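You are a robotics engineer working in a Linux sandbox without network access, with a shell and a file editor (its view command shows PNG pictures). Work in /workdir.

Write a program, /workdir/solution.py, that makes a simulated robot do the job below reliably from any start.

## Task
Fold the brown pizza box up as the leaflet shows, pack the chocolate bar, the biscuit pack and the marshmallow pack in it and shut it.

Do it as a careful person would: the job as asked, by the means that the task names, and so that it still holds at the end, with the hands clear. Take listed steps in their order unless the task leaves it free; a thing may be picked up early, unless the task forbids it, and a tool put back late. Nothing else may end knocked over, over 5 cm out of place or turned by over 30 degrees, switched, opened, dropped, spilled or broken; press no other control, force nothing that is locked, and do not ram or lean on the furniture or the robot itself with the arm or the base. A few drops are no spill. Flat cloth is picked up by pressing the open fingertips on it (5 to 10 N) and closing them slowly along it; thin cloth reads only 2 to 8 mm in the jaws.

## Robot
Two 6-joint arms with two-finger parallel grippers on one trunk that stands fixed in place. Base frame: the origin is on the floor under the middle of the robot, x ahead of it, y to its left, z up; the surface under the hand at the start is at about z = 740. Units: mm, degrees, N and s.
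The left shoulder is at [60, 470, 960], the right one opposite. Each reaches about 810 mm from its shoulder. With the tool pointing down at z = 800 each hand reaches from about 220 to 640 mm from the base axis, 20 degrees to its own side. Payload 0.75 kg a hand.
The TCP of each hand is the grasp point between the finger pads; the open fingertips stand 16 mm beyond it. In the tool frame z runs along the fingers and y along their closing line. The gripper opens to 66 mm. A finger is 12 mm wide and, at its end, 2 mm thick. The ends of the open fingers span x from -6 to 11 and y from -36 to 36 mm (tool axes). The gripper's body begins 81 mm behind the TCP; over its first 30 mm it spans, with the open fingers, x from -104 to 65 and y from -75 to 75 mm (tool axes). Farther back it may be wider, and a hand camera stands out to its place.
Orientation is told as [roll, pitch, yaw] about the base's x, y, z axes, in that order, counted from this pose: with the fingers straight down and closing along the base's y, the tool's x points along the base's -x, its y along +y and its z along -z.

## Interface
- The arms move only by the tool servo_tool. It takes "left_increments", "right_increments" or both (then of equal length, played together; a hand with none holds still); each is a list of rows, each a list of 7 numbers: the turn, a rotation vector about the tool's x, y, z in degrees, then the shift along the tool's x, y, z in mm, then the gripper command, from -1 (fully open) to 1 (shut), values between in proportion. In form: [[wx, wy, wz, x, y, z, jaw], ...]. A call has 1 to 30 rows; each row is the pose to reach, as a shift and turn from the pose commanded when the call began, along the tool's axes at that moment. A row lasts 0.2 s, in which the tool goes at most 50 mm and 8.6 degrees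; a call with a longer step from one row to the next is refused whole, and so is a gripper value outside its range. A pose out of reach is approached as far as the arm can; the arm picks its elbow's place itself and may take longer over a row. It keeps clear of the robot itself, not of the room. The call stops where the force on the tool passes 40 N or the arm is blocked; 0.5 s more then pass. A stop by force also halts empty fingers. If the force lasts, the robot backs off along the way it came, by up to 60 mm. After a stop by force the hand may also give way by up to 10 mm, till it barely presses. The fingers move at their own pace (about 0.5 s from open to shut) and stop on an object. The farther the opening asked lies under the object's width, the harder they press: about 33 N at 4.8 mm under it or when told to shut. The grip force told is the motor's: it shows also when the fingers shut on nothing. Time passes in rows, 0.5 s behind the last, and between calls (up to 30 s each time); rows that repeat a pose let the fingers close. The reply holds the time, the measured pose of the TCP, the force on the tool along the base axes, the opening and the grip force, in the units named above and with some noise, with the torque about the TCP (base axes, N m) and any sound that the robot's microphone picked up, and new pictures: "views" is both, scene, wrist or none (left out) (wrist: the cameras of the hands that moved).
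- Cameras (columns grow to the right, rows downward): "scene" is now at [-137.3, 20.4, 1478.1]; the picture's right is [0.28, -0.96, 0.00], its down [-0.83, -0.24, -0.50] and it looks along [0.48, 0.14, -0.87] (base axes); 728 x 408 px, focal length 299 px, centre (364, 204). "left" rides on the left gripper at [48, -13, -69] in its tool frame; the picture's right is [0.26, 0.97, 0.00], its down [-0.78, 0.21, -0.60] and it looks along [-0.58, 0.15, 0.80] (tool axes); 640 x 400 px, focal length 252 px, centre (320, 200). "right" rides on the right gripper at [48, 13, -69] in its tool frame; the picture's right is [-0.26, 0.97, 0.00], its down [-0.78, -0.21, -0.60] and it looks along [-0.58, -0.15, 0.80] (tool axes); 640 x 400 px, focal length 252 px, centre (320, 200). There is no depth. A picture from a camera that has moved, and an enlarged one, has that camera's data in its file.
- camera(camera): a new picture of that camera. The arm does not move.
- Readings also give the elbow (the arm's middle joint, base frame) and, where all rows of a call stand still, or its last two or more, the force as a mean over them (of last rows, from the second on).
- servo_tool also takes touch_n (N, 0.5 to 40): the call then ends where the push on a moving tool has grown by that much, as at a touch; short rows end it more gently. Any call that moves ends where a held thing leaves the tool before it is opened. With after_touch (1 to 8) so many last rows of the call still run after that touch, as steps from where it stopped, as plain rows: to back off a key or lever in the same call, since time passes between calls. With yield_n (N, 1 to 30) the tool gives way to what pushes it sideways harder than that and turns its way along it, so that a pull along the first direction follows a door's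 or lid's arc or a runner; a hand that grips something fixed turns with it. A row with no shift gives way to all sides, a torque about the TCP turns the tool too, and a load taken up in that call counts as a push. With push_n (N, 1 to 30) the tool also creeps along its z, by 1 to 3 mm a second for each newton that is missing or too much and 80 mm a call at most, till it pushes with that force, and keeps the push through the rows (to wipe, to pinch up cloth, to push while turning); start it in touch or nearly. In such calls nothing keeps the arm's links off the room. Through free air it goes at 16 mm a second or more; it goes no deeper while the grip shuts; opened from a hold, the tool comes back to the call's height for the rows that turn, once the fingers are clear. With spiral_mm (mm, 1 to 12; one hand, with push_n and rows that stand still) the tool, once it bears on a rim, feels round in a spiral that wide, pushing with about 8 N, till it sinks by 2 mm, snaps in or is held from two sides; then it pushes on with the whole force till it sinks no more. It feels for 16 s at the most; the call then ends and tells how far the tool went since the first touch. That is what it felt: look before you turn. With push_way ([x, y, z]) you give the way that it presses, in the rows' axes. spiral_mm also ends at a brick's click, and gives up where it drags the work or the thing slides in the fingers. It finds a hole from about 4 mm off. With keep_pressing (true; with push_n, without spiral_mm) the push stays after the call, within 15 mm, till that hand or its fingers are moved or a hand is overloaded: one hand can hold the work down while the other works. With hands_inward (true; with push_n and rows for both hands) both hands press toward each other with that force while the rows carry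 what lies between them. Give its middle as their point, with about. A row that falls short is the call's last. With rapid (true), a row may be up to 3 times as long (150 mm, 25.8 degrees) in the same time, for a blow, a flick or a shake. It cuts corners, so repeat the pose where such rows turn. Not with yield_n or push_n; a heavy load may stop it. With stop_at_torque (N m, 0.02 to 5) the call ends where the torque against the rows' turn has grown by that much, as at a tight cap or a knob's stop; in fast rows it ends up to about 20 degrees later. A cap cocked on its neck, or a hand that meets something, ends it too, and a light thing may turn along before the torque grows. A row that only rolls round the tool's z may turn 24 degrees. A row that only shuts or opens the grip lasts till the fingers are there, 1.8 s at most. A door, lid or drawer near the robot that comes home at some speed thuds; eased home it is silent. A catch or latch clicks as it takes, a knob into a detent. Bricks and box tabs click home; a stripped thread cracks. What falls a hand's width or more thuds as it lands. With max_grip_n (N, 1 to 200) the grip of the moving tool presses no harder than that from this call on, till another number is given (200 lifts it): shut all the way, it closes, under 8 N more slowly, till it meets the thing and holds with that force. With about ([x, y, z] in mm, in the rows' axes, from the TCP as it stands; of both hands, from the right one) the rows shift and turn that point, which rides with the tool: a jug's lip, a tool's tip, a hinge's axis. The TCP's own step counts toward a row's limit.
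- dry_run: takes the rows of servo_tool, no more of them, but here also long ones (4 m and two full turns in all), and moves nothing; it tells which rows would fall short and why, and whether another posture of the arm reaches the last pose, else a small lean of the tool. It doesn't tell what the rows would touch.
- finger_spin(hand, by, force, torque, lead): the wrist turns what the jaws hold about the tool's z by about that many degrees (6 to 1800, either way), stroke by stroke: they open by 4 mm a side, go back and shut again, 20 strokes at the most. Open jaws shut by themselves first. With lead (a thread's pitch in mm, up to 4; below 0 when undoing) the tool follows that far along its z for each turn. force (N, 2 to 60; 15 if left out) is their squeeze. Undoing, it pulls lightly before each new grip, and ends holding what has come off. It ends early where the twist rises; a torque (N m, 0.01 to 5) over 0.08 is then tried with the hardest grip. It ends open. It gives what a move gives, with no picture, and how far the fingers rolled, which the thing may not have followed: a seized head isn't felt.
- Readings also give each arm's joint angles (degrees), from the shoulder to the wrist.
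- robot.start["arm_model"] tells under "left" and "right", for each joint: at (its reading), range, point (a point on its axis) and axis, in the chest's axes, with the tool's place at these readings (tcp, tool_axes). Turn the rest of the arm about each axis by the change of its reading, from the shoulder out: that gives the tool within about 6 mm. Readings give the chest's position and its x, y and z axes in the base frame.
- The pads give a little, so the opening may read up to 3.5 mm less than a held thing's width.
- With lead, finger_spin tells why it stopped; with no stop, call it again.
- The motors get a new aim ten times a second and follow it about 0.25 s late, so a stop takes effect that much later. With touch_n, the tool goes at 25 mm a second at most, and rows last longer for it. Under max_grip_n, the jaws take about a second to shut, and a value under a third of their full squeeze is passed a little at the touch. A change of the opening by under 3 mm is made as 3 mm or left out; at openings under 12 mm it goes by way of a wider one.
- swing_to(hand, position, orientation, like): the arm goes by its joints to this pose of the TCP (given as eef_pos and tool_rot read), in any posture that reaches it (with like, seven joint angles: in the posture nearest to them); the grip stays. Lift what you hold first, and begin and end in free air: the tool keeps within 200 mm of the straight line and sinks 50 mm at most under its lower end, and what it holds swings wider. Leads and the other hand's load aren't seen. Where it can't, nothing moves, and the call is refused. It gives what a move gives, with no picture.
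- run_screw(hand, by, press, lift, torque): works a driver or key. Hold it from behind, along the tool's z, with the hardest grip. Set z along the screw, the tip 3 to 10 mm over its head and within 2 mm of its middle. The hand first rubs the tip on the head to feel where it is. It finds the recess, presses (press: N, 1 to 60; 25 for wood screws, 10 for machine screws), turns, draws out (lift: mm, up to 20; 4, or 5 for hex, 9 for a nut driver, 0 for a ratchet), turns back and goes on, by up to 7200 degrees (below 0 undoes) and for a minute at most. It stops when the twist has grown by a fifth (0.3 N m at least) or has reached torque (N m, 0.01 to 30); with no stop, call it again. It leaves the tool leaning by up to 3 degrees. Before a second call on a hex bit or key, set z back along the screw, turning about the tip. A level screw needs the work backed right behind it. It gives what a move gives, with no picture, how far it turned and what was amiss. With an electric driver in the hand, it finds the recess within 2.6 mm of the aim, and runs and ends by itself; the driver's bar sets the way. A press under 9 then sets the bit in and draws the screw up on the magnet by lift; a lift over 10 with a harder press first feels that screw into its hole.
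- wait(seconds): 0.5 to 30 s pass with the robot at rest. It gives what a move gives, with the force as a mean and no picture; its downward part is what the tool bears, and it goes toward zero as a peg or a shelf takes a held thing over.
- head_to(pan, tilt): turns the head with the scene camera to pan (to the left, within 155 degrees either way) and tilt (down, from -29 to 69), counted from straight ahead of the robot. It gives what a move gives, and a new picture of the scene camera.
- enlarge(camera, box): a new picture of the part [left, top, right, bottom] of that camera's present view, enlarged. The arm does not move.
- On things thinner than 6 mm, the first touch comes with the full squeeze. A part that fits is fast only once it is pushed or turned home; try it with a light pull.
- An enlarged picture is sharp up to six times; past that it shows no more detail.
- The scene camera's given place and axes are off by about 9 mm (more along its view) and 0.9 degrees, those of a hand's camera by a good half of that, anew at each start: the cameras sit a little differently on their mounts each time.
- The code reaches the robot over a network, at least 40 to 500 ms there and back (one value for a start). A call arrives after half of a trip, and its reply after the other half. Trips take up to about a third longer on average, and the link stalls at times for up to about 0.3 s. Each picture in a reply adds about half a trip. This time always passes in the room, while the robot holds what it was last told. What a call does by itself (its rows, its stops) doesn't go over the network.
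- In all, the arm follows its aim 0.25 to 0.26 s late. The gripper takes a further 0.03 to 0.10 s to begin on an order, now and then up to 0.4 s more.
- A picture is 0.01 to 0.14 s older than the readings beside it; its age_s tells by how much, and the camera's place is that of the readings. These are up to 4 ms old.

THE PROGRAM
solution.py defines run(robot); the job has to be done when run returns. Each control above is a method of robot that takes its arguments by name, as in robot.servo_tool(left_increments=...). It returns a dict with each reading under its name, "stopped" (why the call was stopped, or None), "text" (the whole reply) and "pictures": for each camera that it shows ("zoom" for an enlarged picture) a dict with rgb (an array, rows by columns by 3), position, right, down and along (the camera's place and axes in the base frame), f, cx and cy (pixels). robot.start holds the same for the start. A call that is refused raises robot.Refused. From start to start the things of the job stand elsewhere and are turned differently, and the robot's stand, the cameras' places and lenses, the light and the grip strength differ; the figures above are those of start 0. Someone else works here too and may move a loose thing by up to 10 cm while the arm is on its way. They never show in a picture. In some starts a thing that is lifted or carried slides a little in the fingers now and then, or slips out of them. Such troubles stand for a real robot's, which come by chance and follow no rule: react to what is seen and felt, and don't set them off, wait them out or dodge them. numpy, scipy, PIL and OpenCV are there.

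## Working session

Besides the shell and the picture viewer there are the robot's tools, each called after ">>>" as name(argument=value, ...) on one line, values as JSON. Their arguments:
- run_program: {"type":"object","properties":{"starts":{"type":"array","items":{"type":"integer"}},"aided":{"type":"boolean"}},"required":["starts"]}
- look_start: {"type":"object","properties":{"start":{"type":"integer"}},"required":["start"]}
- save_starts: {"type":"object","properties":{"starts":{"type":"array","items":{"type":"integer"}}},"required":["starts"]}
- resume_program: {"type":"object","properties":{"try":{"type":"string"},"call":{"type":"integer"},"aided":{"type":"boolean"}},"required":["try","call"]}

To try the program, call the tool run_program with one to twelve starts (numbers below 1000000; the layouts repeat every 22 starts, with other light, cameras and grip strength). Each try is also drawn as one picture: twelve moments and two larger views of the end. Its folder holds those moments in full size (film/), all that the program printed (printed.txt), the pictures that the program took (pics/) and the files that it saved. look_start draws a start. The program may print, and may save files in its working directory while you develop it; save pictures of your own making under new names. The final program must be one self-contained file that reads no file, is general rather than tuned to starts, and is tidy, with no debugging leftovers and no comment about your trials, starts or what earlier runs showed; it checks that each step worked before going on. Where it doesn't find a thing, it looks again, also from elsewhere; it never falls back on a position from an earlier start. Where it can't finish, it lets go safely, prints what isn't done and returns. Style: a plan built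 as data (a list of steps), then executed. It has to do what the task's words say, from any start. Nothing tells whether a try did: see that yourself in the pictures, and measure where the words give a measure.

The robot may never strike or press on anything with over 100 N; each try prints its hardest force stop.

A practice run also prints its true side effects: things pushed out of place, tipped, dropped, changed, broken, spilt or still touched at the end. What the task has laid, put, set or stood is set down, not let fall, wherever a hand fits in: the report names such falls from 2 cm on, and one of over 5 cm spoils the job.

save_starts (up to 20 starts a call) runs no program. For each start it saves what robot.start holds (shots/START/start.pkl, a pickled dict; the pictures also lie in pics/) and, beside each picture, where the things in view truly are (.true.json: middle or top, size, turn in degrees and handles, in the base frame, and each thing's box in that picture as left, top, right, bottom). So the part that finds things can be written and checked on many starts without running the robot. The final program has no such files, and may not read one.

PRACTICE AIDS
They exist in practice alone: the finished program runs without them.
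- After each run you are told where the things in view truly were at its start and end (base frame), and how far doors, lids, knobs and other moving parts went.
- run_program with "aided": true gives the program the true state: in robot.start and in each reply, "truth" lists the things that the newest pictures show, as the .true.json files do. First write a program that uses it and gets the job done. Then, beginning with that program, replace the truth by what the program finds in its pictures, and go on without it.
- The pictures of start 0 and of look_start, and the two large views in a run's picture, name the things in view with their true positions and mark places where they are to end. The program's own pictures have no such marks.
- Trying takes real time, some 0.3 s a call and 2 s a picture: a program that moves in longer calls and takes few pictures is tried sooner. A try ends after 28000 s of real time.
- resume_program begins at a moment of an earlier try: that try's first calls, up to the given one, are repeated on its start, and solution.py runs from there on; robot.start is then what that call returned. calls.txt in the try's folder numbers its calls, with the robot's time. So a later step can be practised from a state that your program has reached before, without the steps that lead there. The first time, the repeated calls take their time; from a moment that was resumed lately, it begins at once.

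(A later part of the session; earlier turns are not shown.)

```bash
cd /workdir && ./L 053 170 | grep -v -e seat -e closed -e 'rest'
```

```text
93 == 4 front ears
95 steady r [93 28 27] [91 28 28] F [-2 -3 1] w 1.8 g 32.3 rs 85.9
99 half l [105 -83 64] [49 -83 64] F [4 -6 0] w 55.6 g 0.2 rfe -42.1 rs 85.8
101 full l [93 -60 64] [65 -60 64] F [3 -6 0] w 27.2 g 0.0 rfe -42.1 rs 85.8
104 left l [103 -129 132] [61 -129 132] F [0 1 -2] w 42.2 g 0.1 rfe -42.0 rs 86.0
106 steady r [-95 24 32] [-97 24 32] F [-5 -3 4] w 1.8 g 32.1 ls 86.7
111 half l [-108 -84 37] [-54 -84 37] F [2 -2 1] w 54.0 g 0.2 lfe 121.2 ls 86.7
113 full l [-96 -63 38] [-69 -63 38] F [2 -5 1] w 26.3 g 0.2 lfe 152.0 ls 86.6
116 left l [-107 -123 106] [-64 -124 106] F [-2 2 -1] w 43.8 g 0.2 lfe 84.5 ls 86.8
118 ck4 box [371.7 -70.5 181.5] 0.91 [370.0, -67.0, 742.0] 182.0 0 rs 86~0/86 rfe -42~0/-42 rbe -42~0/-42 ls 87~0/87 lfe 85~0/84 lbe -43~0/-43
118 == 5 back ears
120 steady l [94 -30 30] [92 -30 30] F [-2 6 6] w 1.8 g 32.0 rs 86.3
124 half r [105 84 33] [49 84 33] F [2 3 0] w 55.9 g 0.1 rbe 118.9 rs 86.4
126 full r [93 61 33] [65 61 33] F [3 3 1] w 27.6 g 0.4 rbe 152.0 rs 86.6
129 left r [105 126 104] [63 126 105] F [-1 -1 -2] w 41.9 g 0.1 rbe 84.4 rs 86.0
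132 steady l [-97 -28 30] [-95 -28 30] F [0 2 6] w 1.8 g 32.1 ls 85.9
136 half r [-55 85 35] [-110 85 35] F [5 3 0] w 55.5 g 0.0 lbe 123.7 ls 86.4
138 full r [-72 60 35] [-99 60 35] F [1 1 1] w 27.6 g 0.2 lbe 157.5 ls 86.3
139 STOP stopped in row 16 (right hand): the held thing left the tool; the commanded pose is now the measured one
142 left r [-65 130 103] [-107 130 103] F [-4 -2 -2] w 41.7 g 0.1 lbe 87.4 ls 85.0
144 ck5 box [366.8 -69.6 182.7] 0.92 [366.0, -66.0, 742.0] 183.0 0 rs 86~0/86 rfe -42~0/-42 rbe 84~0/84 ls 85~0/85 lfe 84~0/84 lbe 87~0/87
144 == 6 front
144 hold [0. -0.6 -0.8] [0. -0.8 0.6] 44.56146821887529
148 hold r [35 127 0] [-31 127 0] F [-4 -4 18] w 65.7 g 0.0
160 rolled 48.0 l [3 -188 36] [2 -145 3] F [8 -14 25] w 54.3 g 9.2 inner 34.0
167 rolled 57.0 l [2 -188 33] [1 -148 3] F [8 -14 22] w 50.4 g 10.6 inner 47.9
169 pinched l [-4 -155 40] [-4 -153 40] F [1 -4 3] w 2.0 g 32.1 inner 71.3
170 up l [-2 -84 94] [-2 -82 94] F [5 -14 1] w 2.1 g 31.7 front 90.7 rim -0.4 inner 17.3 rfe -55.2 rs 80.2
171 left l [0 -97 133] [0 -49 133] F [2 -6 0] w 47.8 g 0.1 front 48.7 rim 0.2 inner 34.8 rfe -55.2 rs 79.6
171 ck6 box [367.2 -71.2 182.6] 0.84 [367.0, -69.0, 742.0] 182.0 0 front 50~8/49 inner 32~8/35 rs 86~0/80 rfe -42~0/-55 rbe 84~0/84 ls 85~0/85 lfe 84~0/84 lbe 87~0/87
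171 == 7 inner
174 [90. 45.] l [-1 -73 86] [-1 -115 57] F [3 -5 1] w 50.7 g 0.0 front 86.0 rim 4.3 inner 46.2 rfe -44.4 rs 79.6 lfe 89.0 ls 84.9
175 [90. 90.] l [-1 -60 63] [-1 -105 45] F [3 -4 3] w 48.0 g 0.9 front 88.1 rim 11.2 inner 78.0 rfe -49.6 rs 79.3 lfe 89.3 ls 84.9
176 [90. 130.] l [2 -63 33] [2 -98 31] F [3 -5 1] w 35.8 g 1.6 front 88.8 rim 9.8 inner 123.0 rfe -48.8 rs 78.7 lfe 89.4 ls 85.9
177 [90. 170.] l [2 -77 30] [2 -95 30] F [5 -6 12] w 18.7 g 15.9 front 90.5 rim 27.4 inner 127.7 rfe -49.7 rs 77.8 lfe 89.9 ls 86.9
178 shut l [2 -86 25] [2 -95 25] F [5 -8 21] w 8.8 g 31.6 front 90.7 rim 51.2 inner 125.6 rfe -49.7 rs 77.7 lfe 90.0 ls 87.5
182 ck7 box [368.2 -72.6 182. ] 0.9 [367.0, -69.0, 742.0] 182.0 0 front 52~0/52 rim 26~0/26 inner 73~0/73 rs 78~0/78 rfe -43~0/-43 rbe 84~0/84 ls 88~0/88 lfe 86~0/86 lbe 
```

```bash
cd /workdir; ls; wc -l src/*.py dev/*.py
```

```text
L
__pycache__
build.py
dev
mk.sh
pics
runs
shots
solution.py
src
start0
tmp
    48 src/a_head.py
    64 src/b_arm.py
    87 src/c_card.py
   227 src/d_eye.py
   126 src/e_move.py
   441 src/f_job.py
    20 dev/body.py
    17 dev/cal1.py
    44 dev/cal2.py
    64 dev/cal3.py
    24 dev/e1.py
    26 dev/e10.py
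    21 dev/e11.py
    25 dev/e12.py
    23 dev/e13.py
    37 dev/e14.py
    20 dev/e15.py
    28 dev/e2.py
    24 dev/e3.py
    26 dev/e4.py
    26 dev/e5.py
    26 dev/e6.py
    24 dev/e7.py
    30 dev/e8.py
    42 dev/e9.py
    50 dev/fake.py
    48 dev/fake2.py
    44 dev/hooks.py
    18 dev/ident.py
    19 dev/kin.py
   115 dev/lib0.py
   136 dev/lib1.py
    11 dev/m.py
   101 dev/model.py
    19 dev/mont.py
    22 dev/off.py
    10 dev/run.py
     7 dev/sub.py
     8 dev/t.py
    17 dev/t1.py
    13 dev/vis0.py
    26 dev/x1.py
     2 dev/x2.py
    29 dev/x3.py
    20 dev/x4.py
    19 dev/x5.py
    15 dev/x6.py
     2 dev/x7.py
    26 dev/x8.py
    13 dev/x9.py
  2330 total
```

```bash
cd /workdir; cat src/a_head.py src/b_arm.py src/c_card.py src/e_move.py
```

```text
"""Folds a pizza box from its flat blank, packs three packs in it and shuts it.

Lengths are in mm, angles in degrees, forces in N. The box frame has its origin on the table under the
middle of the box's floor, Y toward the lid, X toward the box's right side and Z up.
"""
import re

import cv2
import numpy as np
from scipy.spatial.transform import Rotation

TABLE = 740.
HANDS = ('left', 'right')
X, Y, Z = np.eye(3)


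class Failed(Exception):
    """A step could not be done."""


class Stopped(Failed):
    """A move ended early."""


def unit(v):
    return np.asarray(v, float) / np.linalg.norm(v)


def turn(vector):
    """The rotation matrix of a rotation vector."""
    return cv2.Rodrigues(np.radians(np.asarray(vector, float)))[0]


def turn_of(R):
    return np.degrees(Rotation.from_matrix(R).as_rotvec())


def frame(z, y):
    """Tool axes with the fingers along z, closing as nearly along y as that allows."""
    z = unit(z)
    y = unit(y - z * (y @ z))
    return np.c_[np.cross(y, z), y, z]


def wrap(angle):
    return (angle + 180) % 360 - 180


# ---------------------------------------------------------------------------------------------- arms

SHOULDER = {'left': np.array([60., 470, 960]), 'right': np.array([60., -470, 960])}
PLATE = 170., 880.                                      # front edge and top of the plate that bears the arms
UPPER_ARM, FOREARM, HAND = 305.9, 300., 199.8
DOWN = np.diag([-1., 1, -1])
FLANGE = np.array([[0., 0, 1], [0, 1, 0], [-1, 0, 0]])
STIFFNESS = np.array([3.2, 7., 4.6, 1.1, 1.9, .6])      # N m per degree
PLAY = np.array([.13, .71, .37, .12, .16, .15])         # how far friction keeps each joint behind its aim
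TIP_X, TIP_Z = 3.7, 16.5                                # middle of a fingertip's edge in the tool frame


def joints_of(hand, p, R):
    """Joint angles of the elbow-up posture."""
    W = p - HAND * R[:, 2] - SHOULDER[hand]
    D = min(np.linalg.norm(W), UPPER_ARM + FOREARM - 1)
    rise = np.arctan2(W[2], np.hypot(*W[:2])) + np.arccos((UPPER_ARM ** 2 + D * D - FOREARM ** 2) / (2 * UPPER_ARM * D))
    bend = np.arccos((D * D - UPPER_ARM ** 2 - FOREARM ** 2) / (2 * UPPER_ARM * FOREARM))
    q = np.degrees([np.arctan2(W[1], W[0]), -rise, bend])
    Q = (turn(Z * q[0]) @ turn(Y * (q[1] + q[2]))).T @ R @ FLANGE.T
    wrist = [np.arctan2(Q[1, 0], -Q[2, 0]), np.arccos(np.clip(Q[0, 0], -1, 1)), np.arctan2(Q[0, 1], Q[0, 2])]
    return np.r_[q, np.degrees(wrist)]


def chain(hand, q):
    """The tool's place and axes, and a point and the axis of each joint."""
    p, R, points, axes = SHOULDER[hand], np.eye(3), [], []
    for angle, axis, length in zip(q, (Z, Y, Y, X, Y, X), (0, UPPER_ARM, FOREARM, 0, 0, HAND)):
        R = R @ turn(axis * angle)
        points.append(p)
        axes.append(R @ axis)
        p = p + length * R[:, 0]
    return p, R @ FLANGE, np.array(points), np.array(axes)


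def block(low, high):
    return np.array([[x, y, z] for x in (low[0], high[0]) for y in (low[1], high[1]) for z in (low[2], high[2])], float)


def gripper_blocks(lens):
    return [block((-32, -75, -115), (28, 75, -81)), block((-32, -30, -230), (32, 30, -115)),
            block((-108, -24, -150), (-30, 24, -98)), block((30, lens - 12, -100), (66, lens + 12, -62))]


BLOCKS = {'left': gripper_blocks(-13), 'right': gripper_blocks(13)}
GRIPPER = {hand: np.vstack(BLOCKS[hand]) for hand in HANDS}
SKIN = {hand: np.vstack([(part[:, None] + part).reshape(-1, 3) / 2 for part in BLOCKS[hand]]) for hand in HANDS}


def arm_hulls(hand, q, width):
    """The arm as convex pieces, each given by its corners (base frame)."""
    p, R, points, _ = chain(hand, q)
    parts = [np.vstack([block((-2, s * width / 2, 17), (9.5, s * (width / 2 + 1), 17)),
                        block((-26, s * width / 2, -81), (35, s * (width / 2 + 28), -45))]) for s in (-1, 1)]
    link = block((-38,) * 3, (38,) * 3)
    return ([part @ R.T + p for part in parts + BLOCKS[hand]]
            + [np.vstack([link + points[k], link + points[k + 1]]) for k in (1, 2)])


def read_pose(reply, hand):
    return (np.array(reply[hand + '_eef_pos'], float),
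            Rotation.from_euler('xyz', reply[hand + '_tool_rot'], degrees=True).as_matrix() @ DOWN)


# ------------------------------------------------------------------------------------------ the blank

def mirror(points, sx=1, sy=1):
    return [(x * sx, y * sy) for x, y in points]


def across(*points):
    return list(points) + mirror(points[::-1], -1)


CARD = 3.
EAR = [(94.5, 93.2), (141.1, 93.2), (141.1, 132), (131.3, 152.4), (94.5, 152.4)]
WING = [(87.3, 151.5), (103.5, 161), (118.5, 177), (127, 192), (130.5, 207), (130.5, 306.5), (87.3, 323)]
TAB = [(34, -201), (67.5, -201), (66.5, -206), (35, -206)]
# Each panel: the panel it hangs on, a point of its crease, the way it lies from there, its flat outlines.
PANELS = {
    'floor': (None, (0, 0), (0, 1), [across((93, -96.6), (93, 96.7))]),
    'front': ('floor', (0, -96.6), (0, -1), [across((93.5, -96.6), (93.5, -147.7))]),
    'rim': ('front', (0, -147.7), (0, -1), [across((89.5, -147.7), (89.5, -154.2))]),
    'inner': ('rim', (0, -154.2), (0, -1), [across((89.4, -154.2), (86.8, -202.3)), TAB, mirror(TAB, -1)]),
    'back': ('floor', (0, 96.7), (0, 1), [across((92.5, 96.7), (92.5, 147.5))]),
    'lid': ('back', (0, 147.5), (0, 1), [across((87.3, 147.5), (87.3, 331))]),
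    'flap': ('lid', (0, 331), (0, 1), [across((83.2, 331), (71, 372.7))])}
for _sign, _side in ((1, 'right'), (-1, 'left')):
    PANELS[_side + ' side'] = ('floor', (91.5 * _sign, 0), (_sign, 0),
                               [mirror([(91.5, -93.2), (143, -93.2), (143, 93.2), (91.5, 93.2)], _sign)])
    PANELS[_side + ' front ear'] = (_side + ' side', (0, -93.2), (0, -1), [mirror(EAR, _sign, -1)])
    PANELS[_side + ' back ear'] = (_side + ' side', (0, 93.2), (0, 1), [mirror(EAR, _sign)])
    PANELS[_side + ' wing'] = ('lid', (87.3 * _sign, 0), (_sign, 0), [mirror(WING, _sign)])
NAMES = list(PANELS)
OUTLINES = [(i, np.array(points, float)) for i, name in enumerate(NAMES) for points in PANELS[name][3]]


def panel_frames(angles):
    """For each panel, the rotation and shift from the flat blank to the box frame (angles: one a panel)."""
    R, t = np.tile(np.eye(3), (len(NAMES), 1, 1)), np.zeros((len(NAMES), 3))
    for i, name in enumerate(NAMES[1:], 1):
        parent, crease, way, _ = PANELS[name]
        k, crease = NAMES.index(parent), np.array([*crease, CARD / 2])
        fold = turn(np.array([way[1], -way[0], 0]) * angles[i])
        R[i], t[i] = R[k] @ fold, R[k] @ (crease - fold @ crease) + t[k]
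    return R, t


def card_hulls(frames):
    return [np.vstack([np.c_[points, np.full(len(points), z)] for z in (0, CARD)]) @ frames[0][i].T + frames[1][i]
            for i, points in OUTLINES]


def edge_samples(step=5.):
    """Points on the edges of both faces of each panel: their panels, flat places and edge directions."""
    rows = []
    for i, points in OUTLINES:
        for a, b in zip(points, np.roll(points, -1, 0)):
            count = max(1, int(np.linalg.norm(b - a) / step))
            rows += [[i, *(a + (k + .5) / count * (b - a)), z, *unit(b - a), 0] for k in range(count) for z in (0, CARD)]
    rows = np.array(rows)
    return rows[:, 0].astype(int), rows[:, 1:4], rows[:, 4:]


EDGE_PANEL, EDGE_POINT, EDGE_WAY = edge_samples()


def place(frames, panels, points):
    return np.einsum('nij,nj->ni', frames[0][panels], points) + frames[1][panels]


def on_panel(name, point, angles):
    """Where a point of the flat blank lies when the creases named stand at these angles."""
    return place(panel_frames([angles.get(k, 0.) for k in NAMES]), [NAMES.index(name)], np.array([point], float))[0]


def finger_samples():
    """Points on the outline of the open fingertips (tool frame), edge directions and points inside."""
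    rows = []
    for s in (-1, 1):
        near, far = np.array([8.8, 33.3 * s, 17.]), np.array([-1.5, 33.3 * s, 17.])
        for start, way, spots in ((near, far - near, np.linspace(.2, .8, 6)),
                                  (far, np.array([-.14, 0, -1]), np.linspace(2, 10, 5)),
                                  (near, np.array([.2, .46 * s, -1]), np.linspace(2, 14, 7))):
            rows += [[start + u * way, unit(way), (near + far) / 2 - 10 * Z] for u in spots]
    return np.array(rows).transpose(1, 0, 2)


FINGER_POINT, FINGER_WAY, FINGER_INSIDE = finger_samples()


# --------------------------------------------------------------------------------------------- moving

OPEN = 66.


class Goal:
    """Where a hand is to be: its true pose, its opening and the force it is to exert (base frame).

    What is left out stays as it was. A goal marked free is reached by the joints instead of on a line.
    """

    def __init__(self, p=None, R=None, width=None, push=None, free=False):
        self.p, self.R, self.width, self.push, self.free = p, R, width, push, free

    def after(self, last):
        return Goal(*[getattr(last, k) if getattr(self, k) is None else getattr(self, k)
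                      for k in ('p', 'R', 'width', 'push')], self.free)


class Arms:
    """Moves the hands to true poses, allowing for joint offsets, joint friction and softness."""

    def __init__(self, robot, eye):
        self.robot, self.eye, self.reply = robot, eye, robot.start
        self.goal, self.sent, self.q, self.way = {}, {}, {}, {}
        for hand in HANDS:
            self.take_over(hand, min(OPEN, self.width(hand)))

    def call(self, name, **arguments):
        reply = getattr(self.robot, name)(**arguments)
        DEV.called(reply)  # DEV
        if 'left_eef_pos' in reply:
            self.reply = reply
        return reply

    def width(self, hand):
        return self.reply[hand + '_grip_width']

    def force(self, hand):
        return np.array(self.reply[hand + '_contact_force'], float)

    def torque(self, hand):
        return np.array(self.reply[hand + '_wrist_torque'], float)

    def pose(self, hand):
        """Where the hand truly is."""
        return chain(hand, joints_of(hand, *read_pose(self.reply, hand)) + self.eye.offsets(hand))[:2]

    def take_over(self, hand, width):
        """Starts afresh from where the hand is read to be."""
        self.sent[hand] = read_pose(self.reply, hand)
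        self.q[hand], self.way[hand] = joints_of(hand, *self.sent[hand]), np.zeros(6)
        self.goal[hand] = Goal(*self.pose(hand), width, np.zeros(3))

    def trim(self, hand):
        """In free air: takes what the hand lies off its goal into the next move."""
        if DEV.fake: return  # DEV
        (p, R), (p_goal, R_goal) = read_pose(self.reply, hand), chain(hand, self.q[hand])[:2]
        self.sent[hand] = (self.sent[hand][0] + .8 * (p - p_goal), turn(.8 * turn_of(R @ R_goal.T)) @ self.sent[hand][1])

    def rows(self, hand, goals, speed, spin):
        rows, last = [], self.goal[hand]
        for goal in goals:
            goal = goal.after(last)
            if goal.free:
                qa, qb = joints_of(hand, last.p, last.R), joints_of(hand, goal.p, goal.R)

                def between(u):
                    return chain(hand, qa + u * (qb - qa))[:2]
            else:
                def between(u):
                    return last.p + u * (goal.p - last.p), turn(u * turn_of(goal.R @ last.R.T)) @ last.R
            poses = [between(u) for u in np.linspace(0, 1, 9)]
            count = 8 * max(max(np.linalg.norm(b[0] - a[0]) / speed, np.linalg.norm(turn_of(b[1] @ a[1].T)) / spin)
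                            for a, b in zip(poses, poses[1:]))
            count = max(1, int(np.ceil(max(count, np.linalg.norm(goal.push - last.push) / 7) - 1e-3)))
            rows += [Goal(*between(u), goal.width, last.push + u * (goal.push - last.push))
                     for u in np.arange(1, count + 1) / count]
            last = goal
        return rows

    def command(self, hand, goal):
        """The pose to ask for, so that the hand comes to its goal."""
        q = joints_of(hand, goal.p, goal.R) - self.eye.offsets(hand)
        self.way[hand] = np.clip(self.way[hand] * (not goal.push.any()) + wrap(q - self.q[hand]) / .1, -1, 1)
        self.q[hand] = q
        if DEV.fake: return goal.p, goal.R  # DEV
        p, _, points, axes = chain(hand, q)
        lead = PLAY * self.way[hand] + np.cross(axes, p - points) @ goal.push / 1000 / STIFFNESS
        lead[1] -= .23 + .0031 * (np.linalg.norm((p - SHOULDER[hand])[:2]) - 450)
        lead[4] -= .12
        return chain(hand, q + lead)[:2]

    def move(self, paths, speed=28., spin=6.5, views=None, carrying=False, **options):
        """Takes each hand named through its goals; a hand that presses on something keeps pressing."""
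        paths = {hand: self.rows(hand, goals, speed, spin) for hand, goals in paths.items()}
        paths.update({hand: [goal] for hand, goal in self.goal.items() if hand not in paths and goal.push.any()})
        count = max(map(len, paths.values()))
        for first in range(0, count, 30):
            arguments = dict(options, views=views) if views and first + 30 >= count else dict(options)
            for hand, rows in paths.items():
                (p0, R0), increments = self.sent[hand], []
                for k in range(first, min(count, first + 30)):
                    self.goal[hand] = goal = rows[min(k, len(rows) - 1)]
                    self.sent[hand] = p, R = self.command(hand, goal)
                    increments.append(np.r_[turn_of(R0.T @ R), R0.T @ (p - p0), 1 - 2 * goal.width / OPEN].tolist())
                arguments[hand + '_increments'] = increments
            reply = self.call('servo_tool', **arguments)
            if reply['stopped']:
                row = re.search(r'row (\d+)', reply['stopped'])
                done = first + (int(row[1]) if row else 0)
                rest = {hand: rows[min(done, len(rows) - 1):] for hand, rows in paths.items()}
                for hand in paths:
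                    self.take_over(hand, rest[hand][0].width)
                if carrying or not row or 'held thing' not in reply['stopped']:
                    raise Stopped(f'a move was stopped: {reply["stopped"]}')
                return self.move(rest, speed, spin, views, **options)
        return reply

    def attempt(self, paths, **options):
        """A move that may well be stopped; tells whether it ran to its end."""
        try:
            return bool(self.move(paths, **options))
        except Stopped:
            return False
```

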